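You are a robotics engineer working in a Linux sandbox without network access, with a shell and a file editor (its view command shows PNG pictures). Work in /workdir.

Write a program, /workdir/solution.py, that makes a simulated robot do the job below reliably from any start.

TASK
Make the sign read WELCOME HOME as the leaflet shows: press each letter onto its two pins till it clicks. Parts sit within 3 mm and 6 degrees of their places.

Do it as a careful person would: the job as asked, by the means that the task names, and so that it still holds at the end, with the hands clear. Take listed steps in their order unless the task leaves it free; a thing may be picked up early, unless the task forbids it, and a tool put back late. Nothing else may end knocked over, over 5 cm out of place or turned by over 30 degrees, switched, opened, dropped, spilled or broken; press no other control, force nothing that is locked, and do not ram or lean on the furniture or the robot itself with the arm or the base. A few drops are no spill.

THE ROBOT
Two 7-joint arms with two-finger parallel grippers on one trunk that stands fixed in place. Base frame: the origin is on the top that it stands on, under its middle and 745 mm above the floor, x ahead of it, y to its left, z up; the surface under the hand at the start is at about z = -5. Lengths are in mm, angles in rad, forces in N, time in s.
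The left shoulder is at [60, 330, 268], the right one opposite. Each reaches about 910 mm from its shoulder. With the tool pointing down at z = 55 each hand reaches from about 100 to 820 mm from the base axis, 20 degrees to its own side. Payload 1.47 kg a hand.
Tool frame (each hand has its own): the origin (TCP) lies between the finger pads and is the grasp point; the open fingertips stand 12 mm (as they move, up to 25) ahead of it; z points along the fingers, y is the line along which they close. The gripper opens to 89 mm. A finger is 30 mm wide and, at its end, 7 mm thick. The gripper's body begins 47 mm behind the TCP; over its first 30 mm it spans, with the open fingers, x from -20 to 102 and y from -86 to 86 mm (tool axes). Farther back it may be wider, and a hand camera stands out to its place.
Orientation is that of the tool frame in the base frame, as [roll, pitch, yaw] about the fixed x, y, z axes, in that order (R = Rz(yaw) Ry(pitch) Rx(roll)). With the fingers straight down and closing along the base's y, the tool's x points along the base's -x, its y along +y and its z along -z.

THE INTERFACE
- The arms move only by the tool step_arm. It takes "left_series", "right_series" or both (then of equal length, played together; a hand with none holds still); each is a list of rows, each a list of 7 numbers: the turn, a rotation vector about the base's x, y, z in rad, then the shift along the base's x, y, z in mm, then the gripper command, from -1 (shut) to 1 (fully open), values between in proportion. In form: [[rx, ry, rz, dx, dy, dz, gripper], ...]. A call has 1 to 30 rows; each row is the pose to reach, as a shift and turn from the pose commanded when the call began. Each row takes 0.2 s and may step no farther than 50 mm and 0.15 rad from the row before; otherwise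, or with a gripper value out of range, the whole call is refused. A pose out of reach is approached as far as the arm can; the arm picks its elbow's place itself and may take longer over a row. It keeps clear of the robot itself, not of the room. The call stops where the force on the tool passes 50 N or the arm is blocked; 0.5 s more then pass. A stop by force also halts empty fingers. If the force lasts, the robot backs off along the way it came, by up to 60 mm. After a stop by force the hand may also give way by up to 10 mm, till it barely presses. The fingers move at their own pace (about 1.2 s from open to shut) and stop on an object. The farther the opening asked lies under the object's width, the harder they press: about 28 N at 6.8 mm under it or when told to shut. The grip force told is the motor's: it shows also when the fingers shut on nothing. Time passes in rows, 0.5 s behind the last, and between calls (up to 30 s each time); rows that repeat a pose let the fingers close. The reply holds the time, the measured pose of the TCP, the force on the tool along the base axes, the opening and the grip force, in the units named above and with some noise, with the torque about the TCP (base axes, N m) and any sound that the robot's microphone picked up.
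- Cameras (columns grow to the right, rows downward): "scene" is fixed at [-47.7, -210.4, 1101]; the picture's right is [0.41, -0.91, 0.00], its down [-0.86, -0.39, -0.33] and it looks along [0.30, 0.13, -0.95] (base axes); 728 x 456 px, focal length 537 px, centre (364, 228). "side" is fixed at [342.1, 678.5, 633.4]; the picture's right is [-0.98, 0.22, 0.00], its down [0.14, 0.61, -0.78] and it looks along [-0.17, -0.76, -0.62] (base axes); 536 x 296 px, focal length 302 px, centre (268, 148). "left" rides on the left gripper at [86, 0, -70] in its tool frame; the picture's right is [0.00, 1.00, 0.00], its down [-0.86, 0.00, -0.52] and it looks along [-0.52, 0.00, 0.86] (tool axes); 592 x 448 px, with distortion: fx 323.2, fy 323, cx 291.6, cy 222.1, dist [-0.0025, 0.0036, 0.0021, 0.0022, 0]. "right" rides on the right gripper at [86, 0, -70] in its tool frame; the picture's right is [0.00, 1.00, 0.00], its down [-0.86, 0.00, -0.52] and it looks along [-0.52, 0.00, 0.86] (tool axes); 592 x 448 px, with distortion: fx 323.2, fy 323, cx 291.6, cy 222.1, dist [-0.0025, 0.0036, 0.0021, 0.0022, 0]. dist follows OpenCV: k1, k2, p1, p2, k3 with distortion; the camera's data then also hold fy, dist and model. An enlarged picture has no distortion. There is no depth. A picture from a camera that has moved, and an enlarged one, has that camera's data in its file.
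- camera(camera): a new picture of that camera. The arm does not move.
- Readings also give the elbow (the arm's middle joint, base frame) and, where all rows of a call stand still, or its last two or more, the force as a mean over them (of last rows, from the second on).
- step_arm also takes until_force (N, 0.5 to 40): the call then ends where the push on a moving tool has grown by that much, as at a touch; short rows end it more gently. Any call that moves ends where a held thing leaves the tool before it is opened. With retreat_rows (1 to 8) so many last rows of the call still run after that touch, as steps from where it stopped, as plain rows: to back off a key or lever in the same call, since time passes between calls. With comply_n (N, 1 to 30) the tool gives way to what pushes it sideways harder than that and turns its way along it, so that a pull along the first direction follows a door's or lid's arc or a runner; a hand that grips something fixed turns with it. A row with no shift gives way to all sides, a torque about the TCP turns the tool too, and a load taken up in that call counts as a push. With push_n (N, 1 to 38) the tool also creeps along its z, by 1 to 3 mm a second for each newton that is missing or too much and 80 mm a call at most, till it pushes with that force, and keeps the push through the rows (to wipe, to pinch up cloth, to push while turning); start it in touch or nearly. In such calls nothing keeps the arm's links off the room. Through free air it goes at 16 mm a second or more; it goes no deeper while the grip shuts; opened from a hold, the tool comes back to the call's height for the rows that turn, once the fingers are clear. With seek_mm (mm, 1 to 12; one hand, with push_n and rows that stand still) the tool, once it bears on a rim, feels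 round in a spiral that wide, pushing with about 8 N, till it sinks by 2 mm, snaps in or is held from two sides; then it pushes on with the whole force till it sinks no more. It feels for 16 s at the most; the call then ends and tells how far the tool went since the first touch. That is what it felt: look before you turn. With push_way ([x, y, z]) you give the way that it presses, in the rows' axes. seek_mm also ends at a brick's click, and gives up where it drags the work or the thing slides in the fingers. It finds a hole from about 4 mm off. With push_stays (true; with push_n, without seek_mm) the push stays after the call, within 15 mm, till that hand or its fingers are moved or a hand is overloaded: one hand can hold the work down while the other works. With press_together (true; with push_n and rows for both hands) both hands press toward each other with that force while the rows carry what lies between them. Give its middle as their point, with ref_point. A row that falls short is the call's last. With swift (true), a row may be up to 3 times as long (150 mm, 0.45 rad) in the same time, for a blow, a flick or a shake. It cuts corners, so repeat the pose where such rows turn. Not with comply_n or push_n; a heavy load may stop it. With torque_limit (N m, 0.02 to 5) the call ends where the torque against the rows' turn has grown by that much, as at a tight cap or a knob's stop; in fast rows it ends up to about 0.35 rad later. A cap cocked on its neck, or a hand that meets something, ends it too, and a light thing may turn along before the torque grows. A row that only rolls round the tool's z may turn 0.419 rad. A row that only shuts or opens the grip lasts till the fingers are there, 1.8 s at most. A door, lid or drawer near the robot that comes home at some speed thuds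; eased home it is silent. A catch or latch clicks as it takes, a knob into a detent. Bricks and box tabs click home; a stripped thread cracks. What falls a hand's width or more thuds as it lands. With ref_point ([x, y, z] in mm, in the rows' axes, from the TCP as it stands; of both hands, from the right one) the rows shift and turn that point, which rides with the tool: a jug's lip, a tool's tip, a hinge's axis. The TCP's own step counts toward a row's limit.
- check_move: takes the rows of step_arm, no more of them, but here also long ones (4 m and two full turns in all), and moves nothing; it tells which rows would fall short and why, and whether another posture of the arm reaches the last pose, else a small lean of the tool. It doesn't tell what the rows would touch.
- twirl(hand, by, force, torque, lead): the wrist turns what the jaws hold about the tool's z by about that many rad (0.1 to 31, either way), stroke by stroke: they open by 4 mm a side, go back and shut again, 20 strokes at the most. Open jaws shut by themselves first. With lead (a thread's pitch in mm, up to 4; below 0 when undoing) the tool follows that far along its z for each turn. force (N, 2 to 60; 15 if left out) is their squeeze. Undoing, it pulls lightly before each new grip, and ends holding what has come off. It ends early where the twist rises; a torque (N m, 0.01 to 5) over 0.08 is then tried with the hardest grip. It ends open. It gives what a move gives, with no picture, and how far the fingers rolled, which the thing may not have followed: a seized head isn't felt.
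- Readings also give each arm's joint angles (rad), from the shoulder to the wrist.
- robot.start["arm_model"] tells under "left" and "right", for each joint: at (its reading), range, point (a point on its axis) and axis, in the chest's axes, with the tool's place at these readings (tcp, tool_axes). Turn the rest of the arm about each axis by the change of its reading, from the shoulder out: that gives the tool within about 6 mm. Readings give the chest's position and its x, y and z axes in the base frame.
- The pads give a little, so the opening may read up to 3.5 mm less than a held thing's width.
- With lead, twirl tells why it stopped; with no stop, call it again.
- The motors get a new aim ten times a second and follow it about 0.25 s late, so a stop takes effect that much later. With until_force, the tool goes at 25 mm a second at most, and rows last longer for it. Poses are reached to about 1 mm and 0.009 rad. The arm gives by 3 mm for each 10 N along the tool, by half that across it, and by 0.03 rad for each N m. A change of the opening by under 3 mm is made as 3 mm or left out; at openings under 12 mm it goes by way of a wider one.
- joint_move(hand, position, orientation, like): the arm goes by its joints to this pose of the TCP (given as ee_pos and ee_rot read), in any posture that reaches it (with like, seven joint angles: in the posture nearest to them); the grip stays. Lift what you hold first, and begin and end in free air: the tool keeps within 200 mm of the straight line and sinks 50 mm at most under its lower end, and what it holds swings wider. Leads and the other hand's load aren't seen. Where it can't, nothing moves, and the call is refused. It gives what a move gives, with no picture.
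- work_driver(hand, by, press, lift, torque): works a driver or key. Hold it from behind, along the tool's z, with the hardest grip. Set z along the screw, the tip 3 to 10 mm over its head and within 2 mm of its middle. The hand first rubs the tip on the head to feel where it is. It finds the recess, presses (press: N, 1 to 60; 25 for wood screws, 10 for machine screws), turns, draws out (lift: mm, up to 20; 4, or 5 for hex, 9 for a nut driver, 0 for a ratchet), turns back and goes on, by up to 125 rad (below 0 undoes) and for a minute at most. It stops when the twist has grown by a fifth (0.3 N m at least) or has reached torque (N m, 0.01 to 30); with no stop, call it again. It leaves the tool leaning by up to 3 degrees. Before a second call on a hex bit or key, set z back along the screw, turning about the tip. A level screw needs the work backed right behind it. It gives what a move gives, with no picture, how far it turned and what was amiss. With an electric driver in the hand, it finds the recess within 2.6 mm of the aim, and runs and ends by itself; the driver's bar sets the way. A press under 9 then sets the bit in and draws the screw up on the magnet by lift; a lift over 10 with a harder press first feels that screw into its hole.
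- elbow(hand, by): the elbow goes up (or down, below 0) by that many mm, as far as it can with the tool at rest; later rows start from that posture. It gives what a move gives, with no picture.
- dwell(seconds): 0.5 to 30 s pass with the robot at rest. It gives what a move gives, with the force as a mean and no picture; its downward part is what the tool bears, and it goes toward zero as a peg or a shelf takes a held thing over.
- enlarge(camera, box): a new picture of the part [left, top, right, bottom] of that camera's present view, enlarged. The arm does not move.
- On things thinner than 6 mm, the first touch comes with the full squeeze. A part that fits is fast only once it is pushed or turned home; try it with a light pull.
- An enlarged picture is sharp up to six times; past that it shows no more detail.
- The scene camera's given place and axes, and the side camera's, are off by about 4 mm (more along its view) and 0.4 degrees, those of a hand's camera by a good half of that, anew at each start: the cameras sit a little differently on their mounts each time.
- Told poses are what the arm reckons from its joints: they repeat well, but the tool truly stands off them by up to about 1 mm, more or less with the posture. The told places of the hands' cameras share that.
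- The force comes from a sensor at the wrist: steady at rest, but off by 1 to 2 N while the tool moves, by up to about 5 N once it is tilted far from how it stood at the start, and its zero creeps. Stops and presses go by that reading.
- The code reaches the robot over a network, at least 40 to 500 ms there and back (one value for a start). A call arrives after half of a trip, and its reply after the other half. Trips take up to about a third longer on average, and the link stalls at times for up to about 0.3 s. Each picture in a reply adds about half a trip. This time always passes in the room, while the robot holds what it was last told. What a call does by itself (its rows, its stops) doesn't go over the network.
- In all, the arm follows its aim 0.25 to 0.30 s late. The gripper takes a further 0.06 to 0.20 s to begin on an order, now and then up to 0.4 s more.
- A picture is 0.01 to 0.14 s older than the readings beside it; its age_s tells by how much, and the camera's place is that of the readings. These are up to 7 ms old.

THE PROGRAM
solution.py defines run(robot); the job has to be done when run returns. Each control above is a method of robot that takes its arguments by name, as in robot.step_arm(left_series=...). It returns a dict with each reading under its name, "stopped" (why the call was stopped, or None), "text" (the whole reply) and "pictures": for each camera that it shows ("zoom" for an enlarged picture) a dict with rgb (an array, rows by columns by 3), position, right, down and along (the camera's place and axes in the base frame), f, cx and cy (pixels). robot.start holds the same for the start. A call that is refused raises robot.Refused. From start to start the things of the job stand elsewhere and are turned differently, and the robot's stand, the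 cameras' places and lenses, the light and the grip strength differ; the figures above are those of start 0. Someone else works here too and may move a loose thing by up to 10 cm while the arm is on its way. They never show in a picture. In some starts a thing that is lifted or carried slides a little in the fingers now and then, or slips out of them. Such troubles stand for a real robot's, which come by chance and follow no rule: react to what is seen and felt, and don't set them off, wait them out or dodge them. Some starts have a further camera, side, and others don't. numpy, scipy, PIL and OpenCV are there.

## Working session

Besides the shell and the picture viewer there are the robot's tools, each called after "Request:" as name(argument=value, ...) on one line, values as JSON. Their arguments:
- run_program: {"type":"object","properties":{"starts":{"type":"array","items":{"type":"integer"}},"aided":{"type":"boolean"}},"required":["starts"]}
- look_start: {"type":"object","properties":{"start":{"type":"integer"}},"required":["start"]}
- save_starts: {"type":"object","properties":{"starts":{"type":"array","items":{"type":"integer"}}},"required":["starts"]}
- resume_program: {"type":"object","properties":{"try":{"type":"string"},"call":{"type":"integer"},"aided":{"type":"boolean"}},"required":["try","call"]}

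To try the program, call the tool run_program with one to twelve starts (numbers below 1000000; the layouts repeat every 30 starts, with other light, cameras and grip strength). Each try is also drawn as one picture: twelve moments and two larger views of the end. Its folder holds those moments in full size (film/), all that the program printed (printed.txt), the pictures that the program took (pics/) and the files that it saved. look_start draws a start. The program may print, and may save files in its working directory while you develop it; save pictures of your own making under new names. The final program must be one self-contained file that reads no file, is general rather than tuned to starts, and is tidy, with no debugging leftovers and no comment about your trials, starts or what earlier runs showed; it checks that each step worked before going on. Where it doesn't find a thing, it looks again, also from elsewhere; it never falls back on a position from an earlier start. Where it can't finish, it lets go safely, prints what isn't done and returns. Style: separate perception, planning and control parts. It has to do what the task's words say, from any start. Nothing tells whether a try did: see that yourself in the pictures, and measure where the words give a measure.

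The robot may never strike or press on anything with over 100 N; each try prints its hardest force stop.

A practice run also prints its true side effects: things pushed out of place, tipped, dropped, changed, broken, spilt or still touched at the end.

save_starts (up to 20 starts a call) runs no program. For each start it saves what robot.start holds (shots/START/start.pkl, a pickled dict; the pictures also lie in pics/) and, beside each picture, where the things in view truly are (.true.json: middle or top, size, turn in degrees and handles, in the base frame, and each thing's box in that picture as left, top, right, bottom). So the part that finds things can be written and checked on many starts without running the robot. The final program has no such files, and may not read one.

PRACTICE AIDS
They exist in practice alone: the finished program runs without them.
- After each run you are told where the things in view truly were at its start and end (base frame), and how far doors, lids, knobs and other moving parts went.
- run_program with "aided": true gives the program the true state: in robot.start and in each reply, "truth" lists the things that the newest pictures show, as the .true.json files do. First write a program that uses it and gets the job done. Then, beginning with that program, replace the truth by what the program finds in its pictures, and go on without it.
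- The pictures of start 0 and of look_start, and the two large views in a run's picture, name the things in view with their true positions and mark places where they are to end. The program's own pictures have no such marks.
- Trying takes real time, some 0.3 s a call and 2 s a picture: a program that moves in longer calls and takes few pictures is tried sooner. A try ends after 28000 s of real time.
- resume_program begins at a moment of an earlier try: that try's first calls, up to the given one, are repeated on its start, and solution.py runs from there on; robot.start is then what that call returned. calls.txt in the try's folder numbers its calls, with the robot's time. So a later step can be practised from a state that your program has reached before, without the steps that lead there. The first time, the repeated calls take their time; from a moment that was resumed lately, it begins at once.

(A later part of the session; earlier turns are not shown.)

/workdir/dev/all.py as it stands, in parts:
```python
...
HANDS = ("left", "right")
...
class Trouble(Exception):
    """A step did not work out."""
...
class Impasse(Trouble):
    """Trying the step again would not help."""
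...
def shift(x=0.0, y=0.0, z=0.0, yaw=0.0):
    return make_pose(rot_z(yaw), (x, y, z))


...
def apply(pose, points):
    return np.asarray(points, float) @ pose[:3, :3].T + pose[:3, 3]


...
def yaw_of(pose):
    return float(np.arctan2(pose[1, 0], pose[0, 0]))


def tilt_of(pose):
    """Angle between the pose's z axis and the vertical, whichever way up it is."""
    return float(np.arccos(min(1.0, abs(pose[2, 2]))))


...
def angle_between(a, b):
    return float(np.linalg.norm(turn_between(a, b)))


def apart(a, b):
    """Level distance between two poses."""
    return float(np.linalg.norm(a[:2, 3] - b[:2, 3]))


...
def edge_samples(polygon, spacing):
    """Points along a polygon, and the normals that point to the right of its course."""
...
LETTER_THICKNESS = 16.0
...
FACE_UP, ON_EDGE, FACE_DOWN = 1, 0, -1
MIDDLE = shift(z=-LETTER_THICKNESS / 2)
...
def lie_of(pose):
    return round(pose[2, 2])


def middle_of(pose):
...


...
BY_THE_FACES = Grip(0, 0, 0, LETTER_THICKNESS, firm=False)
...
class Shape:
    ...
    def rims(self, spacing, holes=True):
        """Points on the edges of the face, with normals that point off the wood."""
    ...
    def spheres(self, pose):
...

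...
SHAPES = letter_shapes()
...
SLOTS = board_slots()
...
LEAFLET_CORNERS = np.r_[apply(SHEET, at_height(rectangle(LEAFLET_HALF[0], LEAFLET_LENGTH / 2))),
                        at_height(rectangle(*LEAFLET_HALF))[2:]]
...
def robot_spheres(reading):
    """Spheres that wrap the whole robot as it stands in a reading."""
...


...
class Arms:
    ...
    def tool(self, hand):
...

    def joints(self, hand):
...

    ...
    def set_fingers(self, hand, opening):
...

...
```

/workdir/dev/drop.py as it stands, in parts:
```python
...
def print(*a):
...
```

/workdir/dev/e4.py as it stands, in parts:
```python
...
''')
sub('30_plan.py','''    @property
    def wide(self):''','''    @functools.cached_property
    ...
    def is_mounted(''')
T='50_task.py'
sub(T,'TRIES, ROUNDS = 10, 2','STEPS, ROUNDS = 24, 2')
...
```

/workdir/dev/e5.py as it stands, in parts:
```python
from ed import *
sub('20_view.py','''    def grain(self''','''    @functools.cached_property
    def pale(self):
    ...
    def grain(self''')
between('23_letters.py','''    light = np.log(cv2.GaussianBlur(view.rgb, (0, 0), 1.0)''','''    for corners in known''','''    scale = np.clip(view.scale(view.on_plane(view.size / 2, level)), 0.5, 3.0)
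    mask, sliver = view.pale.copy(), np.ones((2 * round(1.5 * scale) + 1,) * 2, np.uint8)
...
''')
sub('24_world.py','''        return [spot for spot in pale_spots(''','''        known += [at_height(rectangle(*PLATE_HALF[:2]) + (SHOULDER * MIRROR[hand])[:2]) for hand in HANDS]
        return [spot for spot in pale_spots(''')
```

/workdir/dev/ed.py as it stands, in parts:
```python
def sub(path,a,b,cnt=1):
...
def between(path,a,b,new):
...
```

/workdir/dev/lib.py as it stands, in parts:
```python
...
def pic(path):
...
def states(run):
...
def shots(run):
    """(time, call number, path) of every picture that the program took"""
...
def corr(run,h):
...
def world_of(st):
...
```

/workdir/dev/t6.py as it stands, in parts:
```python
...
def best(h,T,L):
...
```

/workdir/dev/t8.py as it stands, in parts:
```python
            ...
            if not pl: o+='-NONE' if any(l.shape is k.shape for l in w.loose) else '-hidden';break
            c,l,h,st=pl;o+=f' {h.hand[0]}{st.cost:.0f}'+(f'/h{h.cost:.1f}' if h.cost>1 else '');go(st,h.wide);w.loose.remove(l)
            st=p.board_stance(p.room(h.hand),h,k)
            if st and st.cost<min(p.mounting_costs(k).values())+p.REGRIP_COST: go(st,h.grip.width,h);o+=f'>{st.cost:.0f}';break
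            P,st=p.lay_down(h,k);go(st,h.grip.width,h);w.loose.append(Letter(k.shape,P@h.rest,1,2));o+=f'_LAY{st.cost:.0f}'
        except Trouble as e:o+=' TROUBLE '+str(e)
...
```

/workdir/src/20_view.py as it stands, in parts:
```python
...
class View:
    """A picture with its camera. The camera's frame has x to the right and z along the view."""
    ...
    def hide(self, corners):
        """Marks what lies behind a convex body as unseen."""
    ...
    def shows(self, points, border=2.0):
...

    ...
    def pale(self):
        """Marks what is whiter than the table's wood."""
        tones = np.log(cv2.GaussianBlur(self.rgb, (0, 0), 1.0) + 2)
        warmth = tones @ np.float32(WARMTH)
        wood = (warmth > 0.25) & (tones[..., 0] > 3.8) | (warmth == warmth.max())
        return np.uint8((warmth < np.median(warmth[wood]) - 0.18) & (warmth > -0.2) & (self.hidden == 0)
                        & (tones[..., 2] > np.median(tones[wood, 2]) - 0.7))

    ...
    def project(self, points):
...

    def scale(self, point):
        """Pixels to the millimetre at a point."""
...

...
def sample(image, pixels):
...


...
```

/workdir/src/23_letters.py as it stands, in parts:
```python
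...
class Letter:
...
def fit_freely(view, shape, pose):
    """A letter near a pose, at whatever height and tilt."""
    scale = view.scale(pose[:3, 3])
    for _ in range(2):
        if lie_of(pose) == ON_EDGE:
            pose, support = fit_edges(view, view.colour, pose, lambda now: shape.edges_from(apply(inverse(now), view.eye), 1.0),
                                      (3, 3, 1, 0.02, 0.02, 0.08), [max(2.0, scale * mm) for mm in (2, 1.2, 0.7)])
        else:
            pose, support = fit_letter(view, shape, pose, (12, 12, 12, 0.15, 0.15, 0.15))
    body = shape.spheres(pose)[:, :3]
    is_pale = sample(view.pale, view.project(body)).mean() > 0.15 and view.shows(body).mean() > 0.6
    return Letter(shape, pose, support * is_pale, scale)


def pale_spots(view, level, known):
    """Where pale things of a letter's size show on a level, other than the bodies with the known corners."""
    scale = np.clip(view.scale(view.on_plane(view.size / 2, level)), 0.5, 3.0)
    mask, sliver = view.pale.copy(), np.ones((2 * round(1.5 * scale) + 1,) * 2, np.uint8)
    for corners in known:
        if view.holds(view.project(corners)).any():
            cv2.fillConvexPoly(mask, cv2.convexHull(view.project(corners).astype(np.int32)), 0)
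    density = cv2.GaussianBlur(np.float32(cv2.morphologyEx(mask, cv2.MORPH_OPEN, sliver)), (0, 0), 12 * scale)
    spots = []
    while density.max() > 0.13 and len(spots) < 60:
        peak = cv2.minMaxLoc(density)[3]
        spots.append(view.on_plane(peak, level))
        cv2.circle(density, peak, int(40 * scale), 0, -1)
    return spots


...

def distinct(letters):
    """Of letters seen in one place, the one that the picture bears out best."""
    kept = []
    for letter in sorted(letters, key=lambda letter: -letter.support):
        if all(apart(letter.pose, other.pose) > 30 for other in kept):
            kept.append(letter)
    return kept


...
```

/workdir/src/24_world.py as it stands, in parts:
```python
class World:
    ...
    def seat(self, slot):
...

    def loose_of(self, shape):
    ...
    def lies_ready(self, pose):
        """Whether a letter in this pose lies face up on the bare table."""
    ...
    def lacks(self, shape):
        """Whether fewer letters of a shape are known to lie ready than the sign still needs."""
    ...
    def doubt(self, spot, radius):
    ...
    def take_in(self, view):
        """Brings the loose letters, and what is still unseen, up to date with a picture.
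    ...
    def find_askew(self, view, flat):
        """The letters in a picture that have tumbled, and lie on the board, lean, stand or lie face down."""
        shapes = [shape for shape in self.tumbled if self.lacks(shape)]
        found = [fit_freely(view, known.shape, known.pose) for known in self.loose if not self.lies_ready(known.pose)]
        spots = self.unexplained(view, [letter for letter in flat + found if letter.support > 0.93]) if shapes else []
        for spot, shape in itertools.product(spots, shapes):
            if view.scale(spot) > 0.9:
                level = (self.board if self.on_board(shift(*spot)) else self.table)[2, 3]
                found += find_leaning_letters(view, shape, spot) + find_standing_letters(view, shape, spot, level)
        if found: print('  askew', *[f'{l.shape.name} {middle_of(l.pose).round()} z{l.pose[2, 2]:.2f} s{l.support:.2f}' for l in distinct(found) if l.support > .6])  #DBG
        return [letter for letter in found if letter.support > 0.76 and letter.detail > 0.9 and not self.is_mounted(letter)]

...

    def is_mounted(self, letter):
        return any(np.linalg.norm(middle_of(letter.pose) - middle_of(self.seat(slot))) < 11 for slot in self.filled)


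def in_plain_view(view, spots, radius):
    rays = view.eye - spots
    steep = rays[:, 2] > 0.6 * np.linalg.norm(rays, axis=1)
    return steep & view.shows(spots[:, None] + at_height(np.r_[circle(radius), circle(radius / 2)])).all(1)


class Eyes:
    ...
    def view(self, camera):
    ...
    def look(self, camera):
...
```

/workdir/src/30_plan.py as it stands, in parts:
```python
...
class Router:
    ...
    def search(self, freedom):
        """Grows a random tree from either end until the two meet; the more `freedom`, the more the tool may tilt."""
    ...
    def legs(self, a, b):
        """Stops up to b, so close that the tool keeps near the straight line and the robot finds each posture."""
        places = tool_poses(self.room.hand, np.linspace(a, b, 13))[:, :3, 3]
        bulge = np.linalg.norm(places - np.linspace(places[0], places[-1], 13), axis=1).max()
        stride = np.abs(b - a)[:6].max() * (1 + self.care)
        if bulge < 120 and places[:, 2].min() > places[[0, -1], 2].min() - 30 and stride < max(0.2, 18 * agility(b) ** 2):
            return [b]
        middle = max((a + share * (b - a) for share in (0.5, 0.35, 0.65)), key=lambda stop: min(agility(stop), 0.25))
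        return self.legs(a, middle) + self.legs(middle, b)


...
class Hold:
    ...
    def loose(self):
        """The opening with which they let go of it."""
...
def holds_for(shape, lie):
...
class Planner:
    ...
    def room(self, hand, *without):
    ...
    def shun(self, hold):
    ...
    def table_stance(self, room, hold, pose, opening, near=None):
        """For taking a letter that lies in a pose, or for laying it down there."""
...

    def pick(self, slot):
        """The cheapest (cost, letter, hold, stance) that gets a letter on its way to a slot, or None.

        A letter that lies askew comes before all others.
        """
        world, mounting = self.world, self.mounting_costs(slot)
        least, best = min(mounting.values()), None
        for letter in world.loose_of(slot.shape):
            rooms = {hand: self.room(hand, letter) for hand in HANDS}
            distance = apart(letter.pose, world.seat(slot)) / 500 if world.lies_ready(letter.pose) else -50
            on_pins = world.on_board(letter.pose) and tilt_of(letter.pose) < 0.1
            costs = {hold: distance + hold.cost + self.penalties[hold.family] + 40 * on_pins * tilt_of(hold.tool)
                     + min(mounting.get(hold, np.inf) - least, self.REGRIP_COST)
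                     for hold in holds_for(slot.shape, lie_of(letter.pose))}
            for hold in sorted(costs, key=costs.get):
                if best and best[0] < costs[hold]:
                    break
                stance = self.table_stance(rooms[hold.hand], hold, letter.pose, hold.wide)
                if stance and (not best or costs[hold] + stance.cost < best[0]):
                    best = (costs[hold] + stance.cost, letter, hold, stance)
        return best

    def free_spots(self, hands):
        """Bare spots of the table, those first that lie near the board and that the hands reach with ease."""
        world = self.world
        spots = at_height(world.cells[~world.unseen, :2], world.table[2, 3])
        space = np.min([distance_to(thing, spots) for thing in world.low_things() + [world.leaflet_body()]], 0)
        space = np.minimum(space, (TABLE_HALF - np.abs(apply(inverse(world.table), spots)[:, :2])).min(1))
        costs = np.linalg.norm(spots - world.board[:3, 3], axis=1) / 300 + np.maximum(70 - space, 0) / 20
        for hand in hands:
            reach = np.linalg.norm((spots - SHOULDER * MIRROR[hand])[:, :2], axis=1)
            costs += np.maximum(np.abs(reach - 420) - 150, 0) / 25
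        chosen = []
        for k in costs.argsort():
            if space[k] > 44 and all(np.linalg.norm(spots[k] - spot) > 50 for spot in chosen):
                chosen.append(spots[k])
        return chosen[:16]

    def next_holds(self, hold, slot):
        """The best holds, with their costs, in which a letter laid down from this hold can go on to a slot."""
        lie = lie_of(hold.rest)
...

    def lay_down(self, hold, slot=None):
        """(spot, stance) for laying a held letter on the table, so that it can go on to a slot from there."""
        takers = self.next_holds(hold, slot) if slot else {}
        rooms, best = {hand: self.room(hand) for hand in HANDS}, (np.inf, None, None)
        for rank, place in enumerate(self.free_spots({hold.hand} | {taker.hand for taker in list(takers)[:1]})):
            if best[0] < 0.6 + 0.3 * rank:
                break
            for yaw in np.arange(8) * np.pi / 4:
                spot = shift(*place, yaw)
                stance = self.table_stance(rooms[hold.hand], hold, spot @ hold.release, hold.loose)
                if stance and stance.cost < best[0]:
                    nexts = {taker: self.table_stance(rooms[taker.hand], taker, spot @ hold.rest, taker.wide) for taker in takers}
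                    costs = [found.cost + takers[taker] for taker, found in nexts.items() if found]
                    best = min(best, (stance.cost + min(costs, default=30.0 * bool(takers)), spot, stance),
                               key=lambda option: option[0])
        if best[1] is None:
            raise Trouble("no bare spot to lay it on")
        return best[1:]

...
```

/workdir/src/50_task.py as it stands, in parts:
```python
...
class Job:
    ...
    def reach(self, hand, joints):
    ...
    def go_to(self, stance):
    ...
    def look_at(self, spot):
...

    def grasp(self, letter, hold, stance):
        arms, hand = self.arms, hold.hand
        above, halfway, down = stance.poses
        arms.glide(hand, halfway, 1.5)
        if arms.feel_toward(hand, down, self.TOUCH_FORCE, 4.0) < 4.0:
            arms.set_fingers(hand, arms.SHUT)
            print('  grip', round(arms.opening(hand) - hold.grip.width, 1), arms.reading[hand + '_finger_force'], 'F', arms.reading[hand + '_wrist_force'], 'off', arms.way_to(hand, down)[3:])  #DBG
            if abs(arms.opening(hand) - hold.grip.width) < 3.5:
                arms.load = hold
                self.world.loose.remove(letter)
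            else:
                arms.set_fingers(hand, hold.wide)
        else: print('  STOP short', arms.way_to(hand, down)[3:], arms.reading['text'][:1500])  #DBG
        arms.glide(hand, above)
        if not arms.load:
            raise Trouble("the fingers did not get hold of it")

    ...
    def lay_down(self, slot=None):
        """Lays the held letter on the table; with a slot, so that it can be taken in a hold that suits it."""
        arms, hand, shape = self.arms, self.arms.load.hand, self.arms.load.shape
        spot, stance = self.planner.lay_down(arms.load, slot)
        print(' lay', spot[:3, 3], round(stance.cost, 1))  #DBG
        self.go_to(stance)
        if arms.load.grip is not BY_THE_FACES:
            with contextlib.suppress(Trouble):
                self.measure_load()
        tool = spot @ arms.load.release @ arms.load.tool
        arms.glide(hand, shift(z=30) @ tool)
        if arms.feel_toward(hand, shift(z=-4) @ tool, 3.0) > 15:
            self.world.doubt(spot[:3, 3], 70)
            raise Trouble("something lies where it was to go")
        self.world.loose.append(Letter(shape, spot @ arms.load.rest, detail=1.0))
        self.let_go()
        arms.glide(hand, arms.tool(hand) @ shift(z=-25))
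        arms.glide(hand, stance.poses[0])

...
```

View /workdir/dev/m.png

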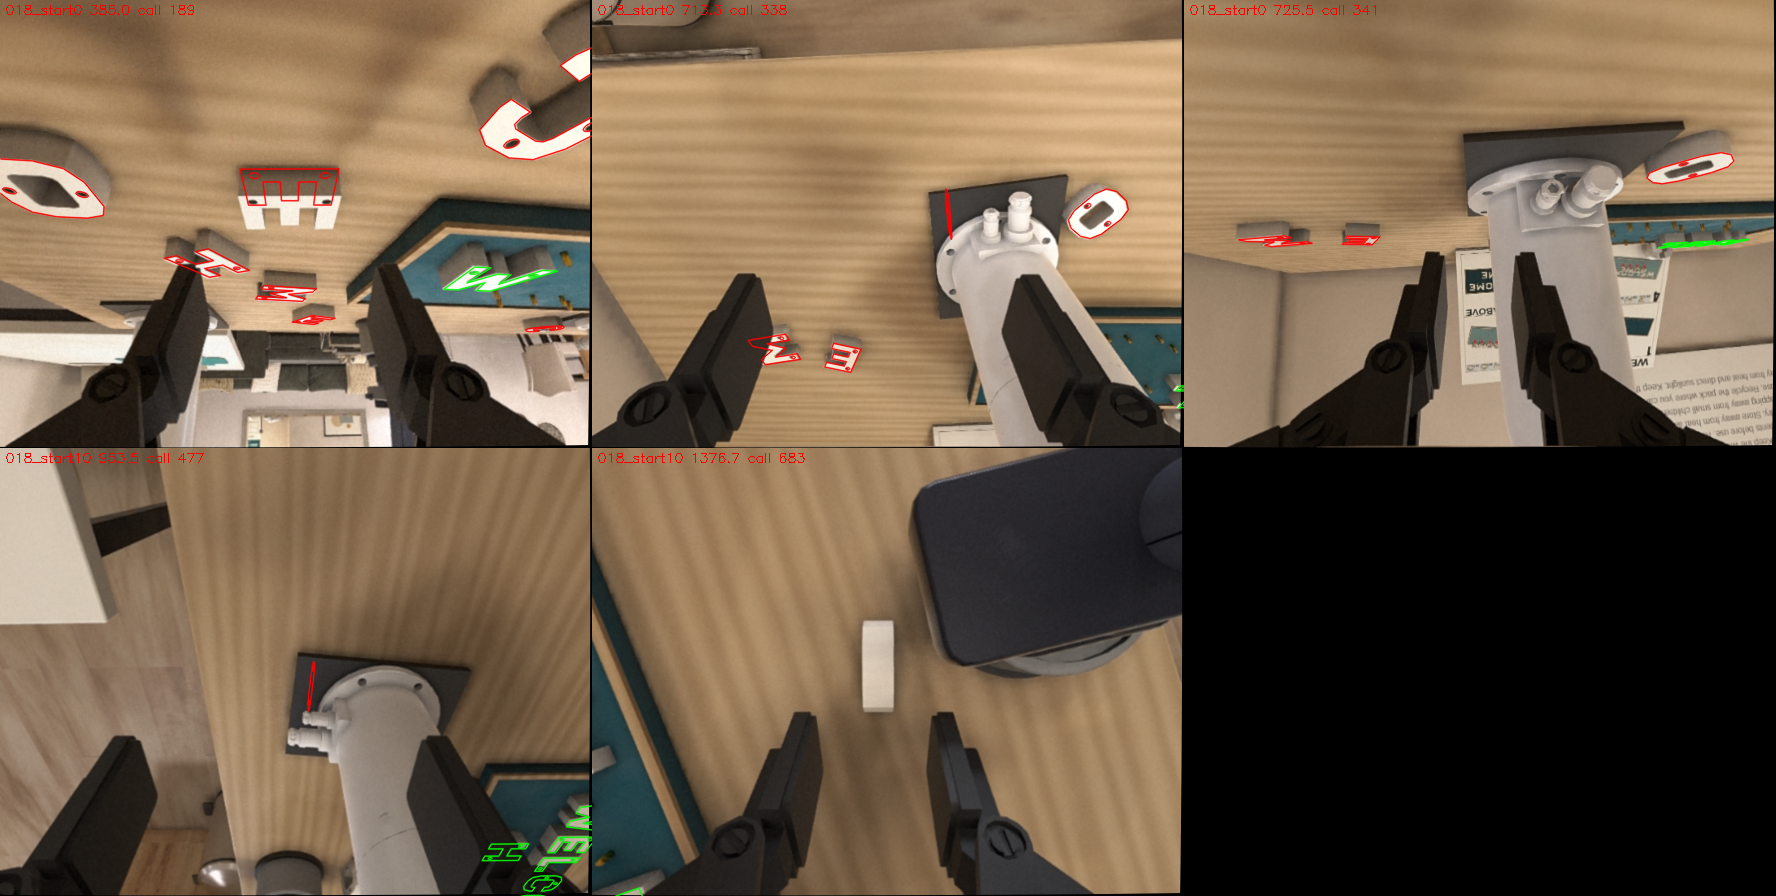

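```bash
cd /workdir/dev && cat > e6.py <<'E'
from ed import *
sub('20_view.py','np.median(tones[wood, 2]) - 0.7))','np.median(tones[wood, 2]) - 0.2))')
between('23_letters.py','''    body = shape.spheres(pose)[:, :3]''','def pale_spots','''    return Letter(shape, pose, support * stands_out(view, shape, pose), scale)


def stands_out(view, shape, pose):
    """Whether a picture is pale on the top of a letter in this pose, and mostly not so round it."""
    rim, normals = shape.rims(2.0, holes=False)
    top = rim - 3 * normals - (0, 0, LETTER_THICKNESS * (pose[2, 2] < 0))
    if lie_of(pose) == ON_EDGE:
        top = apply(MIDDLE, rim[normals @ pose[2, :3] > 0.4])
        top = top[top @ pose[2, :3] > np.median(top @ pose[2, :3]) - 1]
    outline = view.project(apply(pose, shape.corners))
    points, outward = edge_samples(outline[spatial.ConvexHull(outline, qhull_options="QJ").vertices], 2.0)
    if len(points) < 10 or len(points) > 1000:
        return False
    around = points + 4 * view.scale(pose[:3, 3]) * outward
    on_top = sample(view.pale, view.project(apply(pose, top))) * view.shows(apply(pose, top))
    return on_top.mean() > 0.6 and sample(view.pale, around).mean() < (0.3 if lie_of(pose) == ON_EDGE else 0.7)


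''')
sub('24_world.py','''        return [letter for letter in found if letter.support > 0.76 and letter.detail > 0.9 and not self.is_mounted(letter)]''',
'''        return [letter for letter in found if letter.support > (0.62 if lie_of(letter.pose) == ON_EDGE else 0.8)
                and letter.detail > 0.9 and not self.is_another(letter)]''')
between('24_world.py','    def is_mounted(','def in_plain_view','''    def is_another(self, letter):
        """Whether what looks like this letter is a mounted one, or a known one of another shape."""
        poses = [self.seat(slot) for slot in self.filled]
        poses += [known.pose for known in self.loose if known.shape is not letter.shape and known.support > letter.support]
        return any(np.linalg.norm(middle_of(letter.pose) - middle_of(pose)) < 11 for pose in poses)


''')
sub('30_plan.py','stride = np.abs(b - a)[:6].max() * (1 + self.care)','stride = (np.abs(b - a) * (1, 1, 1, 1, 1, 1, min(1, self.care / 2))).max() * (1 + self.care)')
sub('30_plan.py','''                     for hold in holds_for(slot.shape, lie_of(letter.pose))}''','''                     for lie in (FACE_UP, ON_EDGE, FACE_DOWN) if abs(letter.pose[2, 2] - lie) < 0.7
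                     for hold in holds_for(slot.shape, lie)}''')
T='50_task.py'
between(T,'    def pick(self, slot):','    def grasp(','''    def pick(self, slot):
        world = self.world
        for _ in range(8):
            self.search(slot.shape)
            plan = self.planner.pick(slot)
            if not plan:
                for letter in world.loose_of(slot.shape):
                    letter.detail = 0.0
                    self.look_at(letter.pose[:3, 3])
                plan = self.planner.pick(slot)
            if not plan and world.loose_of(slot.shape):
                raise Impasse("the fingers cannot get round it")
            try:
                if plan and self.approach(*plan):
                    return
            except Trouble:
                if not self.arms.load:
                    self.planner.shun(plan[1])
                raise
        raise Trouble("it does not stay where it was seen")

    def approach(self, letter, hold, stance):
        """Goes over a letter, and grasps it if it still lies about as it did; tells whether so."""
        arms, world, planner = self.arms, self.world, self.planner
        print(' pick', letter.pose[:3, 3], round(np.degrees(yaw_of(letter.pose))), hold.hand, (hold.shape.grips + [BY_THE_FACES]).index(hold.grip), 'lie', lie_of(letter.pose), 'lean', round(tilt_of(letter.pose @ hold.tool), 1), 'play', hold.play, 'cost', round(hold.cost, 1), round(stance.cost, 1))  #DBG
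        if arms.asked[hold.hand] > hold.wide:
            arms.set_fingers(hold.hand, hold.wide)
        self.go_to(stance)
        arms.set_fingers(hold.hand, hold.wide)
        planned = letter.pose
        for seen, pose in self.eyes.look(hold.hand).items():
            if seen.shape is letter.shape and apart(pose, planned) < 20:
                print('  seen', pose[:3, 3], round(seen.support, 2), round(tilt_of(pose), 3))  #DBG
                seen.pose = as_it_stood(pose, planned) if lie_of(pose) == lie_of(planned) == ON_EDGE else pose
                stance = angle_between(seen.pose, planned) < 0.2 and planner.table_stance(
                    planner.room(hold.hand, seen), hold, seen.pose, hold.wide, arms.joints(hold.hand))
                if stance:
                    self.grasp(seen, hold, stance)
                return bool(stance)
        if letter in world.loose:
            world.loose.remove(letter)
            world.doubt(planned[:3, 3], 60)
            raise Trouble("it does not show from over it")
        return False

''')
sub('23_letters.py','''def distinct(''','''def as_it_stood(pose, earlier):
    """A standing letter's new place and heading, with the side that it was earlier seen to stand on.

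    From straight above, its sides and faces cannot be told apart.
    """
    heading = np.angle((complex(*pose[:2, 2]) / complex(*earlier[:2, 2])) ** 2) / 2
    return shift(*middle_of(pose)[:2], 0, heading) @ shift(*-middle_of(earlier)[:2]) @ earlier


def distinct(''')
sub('30_plan.py','"""The cheapest (cost, letter, hold, stance) that','"""The cheapest (letter, hold, stance) that')
sub('30_plan.py','''letter, hold, stance)
        return best
''','''letter, hold, stance)
        return best and best[1:]
''')
sub('30_plan.py','def free_spots(self, hands):\n        """Bare spots of the table, those first that lie near the board and that the hands reach with ease."""',
 'def free_spots(self, hands, near):\n        """Bare spots of the table, those first that lie near a place and the board, and within easy reach."""')
sub('30_plan.py','costs = np.linalg.norm(spots - world.board[:3, 3], axis=1) / 300 + np.maximum(70 - space, 0) / 20','costs = spatial.distance.cdist(spots, [world.board[:3, 3], near]) @ (1 / 400, 1 / 300) + np.maximum(70 - space, 0) / 20')
sub('30_plan.py','def lay_down(self, hold, slot=None):','def lay_down(self, hold, near, slot=None):')
sub('30_plan.py','for taker in list(takers)[:1]})):','for taker in list(takers)[:1]}, near)):')
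sub(T,'self.planner.lay_down(arms.load, slot)','self.planner.lay_down(arms.load, arms.tool(hand)[:3, 3], slot)')
for f in ('t8.py','t28.py'):
    sub('../dev/'+f,'c,l,h,st=pl','l,h,st=pl');sub('../dev/'+f,'p.lay_down(h,k)','p.lay_down(h,l.pose[:3,3],k)')
E
python e6.py; cat > t29.py <<'E'
from lib import *
# replay all looks for tumbled shapes in runs; list askew findings
import builtins
for run in sys.argv[1:]:
    S=states(run)
    for t,n,f in shots(run):
        cam=f.split('_')[-1]
        if cam not in HANDS: continue
        st=[s for s in S if s['t']<t][-1];nx=[s for s in S if s['t']>=st['t']][0];w=world_of([s for s in S if s['t']<st['t']][-1] if st['t']>S[0]['t'] else st);w.filled=[SLOTS[i] for i in st['filled']];w.tumbled=[SHAPES[c] for c in st['tumbled']]
        w.loose=[l for l in w.loose if w.lies_ready(l.pose)]
        if not any(w.lacks(s) for s in w.tumbled) or st['asked'][cam]<85: continue
        R={**{h+'_joint angles':st['q'][h] for h in HANDS},**{h+'_grip_width':min(88.9,st['asked'][h]) for h in HANDS}}
        v=View(pic(f),robot_spheres(R),corr(run,cam));v.hide(apply(w.leaflet,LEAFLET_CORNERS*1.01))
        sys.modules['lib'].print=lambda *a:None
        seen=w.take_in(v)
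        print(f"{t:.0f}{''.join(s.name for s in w.tumbled if w.lacks(s))}:"+','.join(f'{l.shape.name}({P[0,3]:.0f} {P[1,3]:.0f} z{P[2,2]:.1f} {l.support:.2f})' for l,P in seen.items() if not w.lies_ready(P)),end=' ',flush=True)
    print()
E
export OMP_NUM_THREADS=1; (python t29.py 018_start{0,4} > a.txt 2>&1 & python t29.py 018_start{8,10}; wait; cat a.txt)
```

```text
1540M:M(466 235 z0.9 1.00) 1652E:E(316 -519 z-0.0 0.74) 1673E:E(459 -230 z0.8 1.00) 1684E: 1691E: 1703E: 1711E:E(460 -231 z0.8 0.82) 1962: 2079H:H(382 17 z1.0 1.00) 2187O:O(401 -49 z1.0 1.00) 2284M:M(327 -272 z0.9 0.94) 
39: 129E:E(336 89 z0.9 1.00) 310: 395O: 410O:O(428 117 z0.7 0.82) 615E:E(378 51 z1.0 0.97) 828O:O(104 22 z-0.0 0.75) 834O: 850O:O(101 22 z-0.0 0.64) 865O: 906O: 910O: 918O: 922O: 936O: 954O: 1295EO:E(235 -50 z0.7 1.00) 1359O: 1396O: 
624C: 645C: 662C: 746C: 782C: 797C: 820C: 842C: 854C: 862C: 1365M:M(483 92 z0.0 0.92) 1583: 
513: 762E:E(287 -133 z0.9 0.92) 897: 922: 1028O: 1101M:M(325 -239 z-0.0 0.80) 1128: 1376E: 1392: 
```

```bash
cd /workdir && ls && wc -l src/*.py dev/*.py && cat build.sh
```

```text
__pycache__
build.sh
dev
pics
runs
shots
solution.py
src
start0
   145 src/00_head.py
   213 src/10_models.py
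   106 src/11_arm.py
   183 src/20_view.py
    68 src/21_scene.py
    96 src/22_pins.py
   192 src/23_letters.py
   218 src/24_world.py
   534 src/30_plan.py
   115 src/40_control.py
   399 src/50_task.py
  2269 dev/all.py
    34 dev/ba.py
    34 dev/ba2.py
    55 dev/carve.py
    27 dev/drop.py
   211 dev/e1.py
   183 dev/e2.py
    13 dev/e3.py
   214 dev/e4.py
    22 dev/e5.py
   107 dev/e6.py
    37 dev/e7.py
     7 dev/ed.py
    48 dev/extra.py
    39 dev/fing.py
    35 dev/kin0.py
    67 dev/lib.py
    11 dev/mont.py
    23 dev/overview.py
    65 dev/p.py
    39 dev/rect_letters.py
    16 dev/room.py
     9 dev/shapes.py
    13 dev/show.py
    12 dev/t1.py
    19 dev/t10.py
    17 dev/t11.py
    14 dev/t12.py
    17 dev/t13.py
    11 dev/t14.py
     8 dev/t15.py
     6 dev/t16.py
     9 dev/t17.py
    10 dev/t18.py
    17 dev/t19.py
    10 dev/t2.py
    25 dev/t20.py
     9 dev/t21.py
     9 dev/t22.py
    11 dev/t23.py
    13 dev/t24.py
    10 dev/t25.py
    15 dev/t26.py
    19 dev/t27.py
    22 dev/t28.py
    17 dev/t29.py
    13 dev/t3.py
    19 dev/t4.py
    29 dev/t5.py
    28 dev/t6.py
    29 dev/t7.py
    39 dev/t8.py
    14 dev/t9.py
    33 dev/xlib.py
  6351 total
#!/bin/bash
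# build.sh [final]
cd /workdir
if [ "$1" = final ]; then cat src/*.py | grep -v '#DBG' > solution.py; else (cat src/*.py; echo; cat dev/extra.py) > solution.py; fi
python3 -m py_compile solution.py; wc -l solution.py
```

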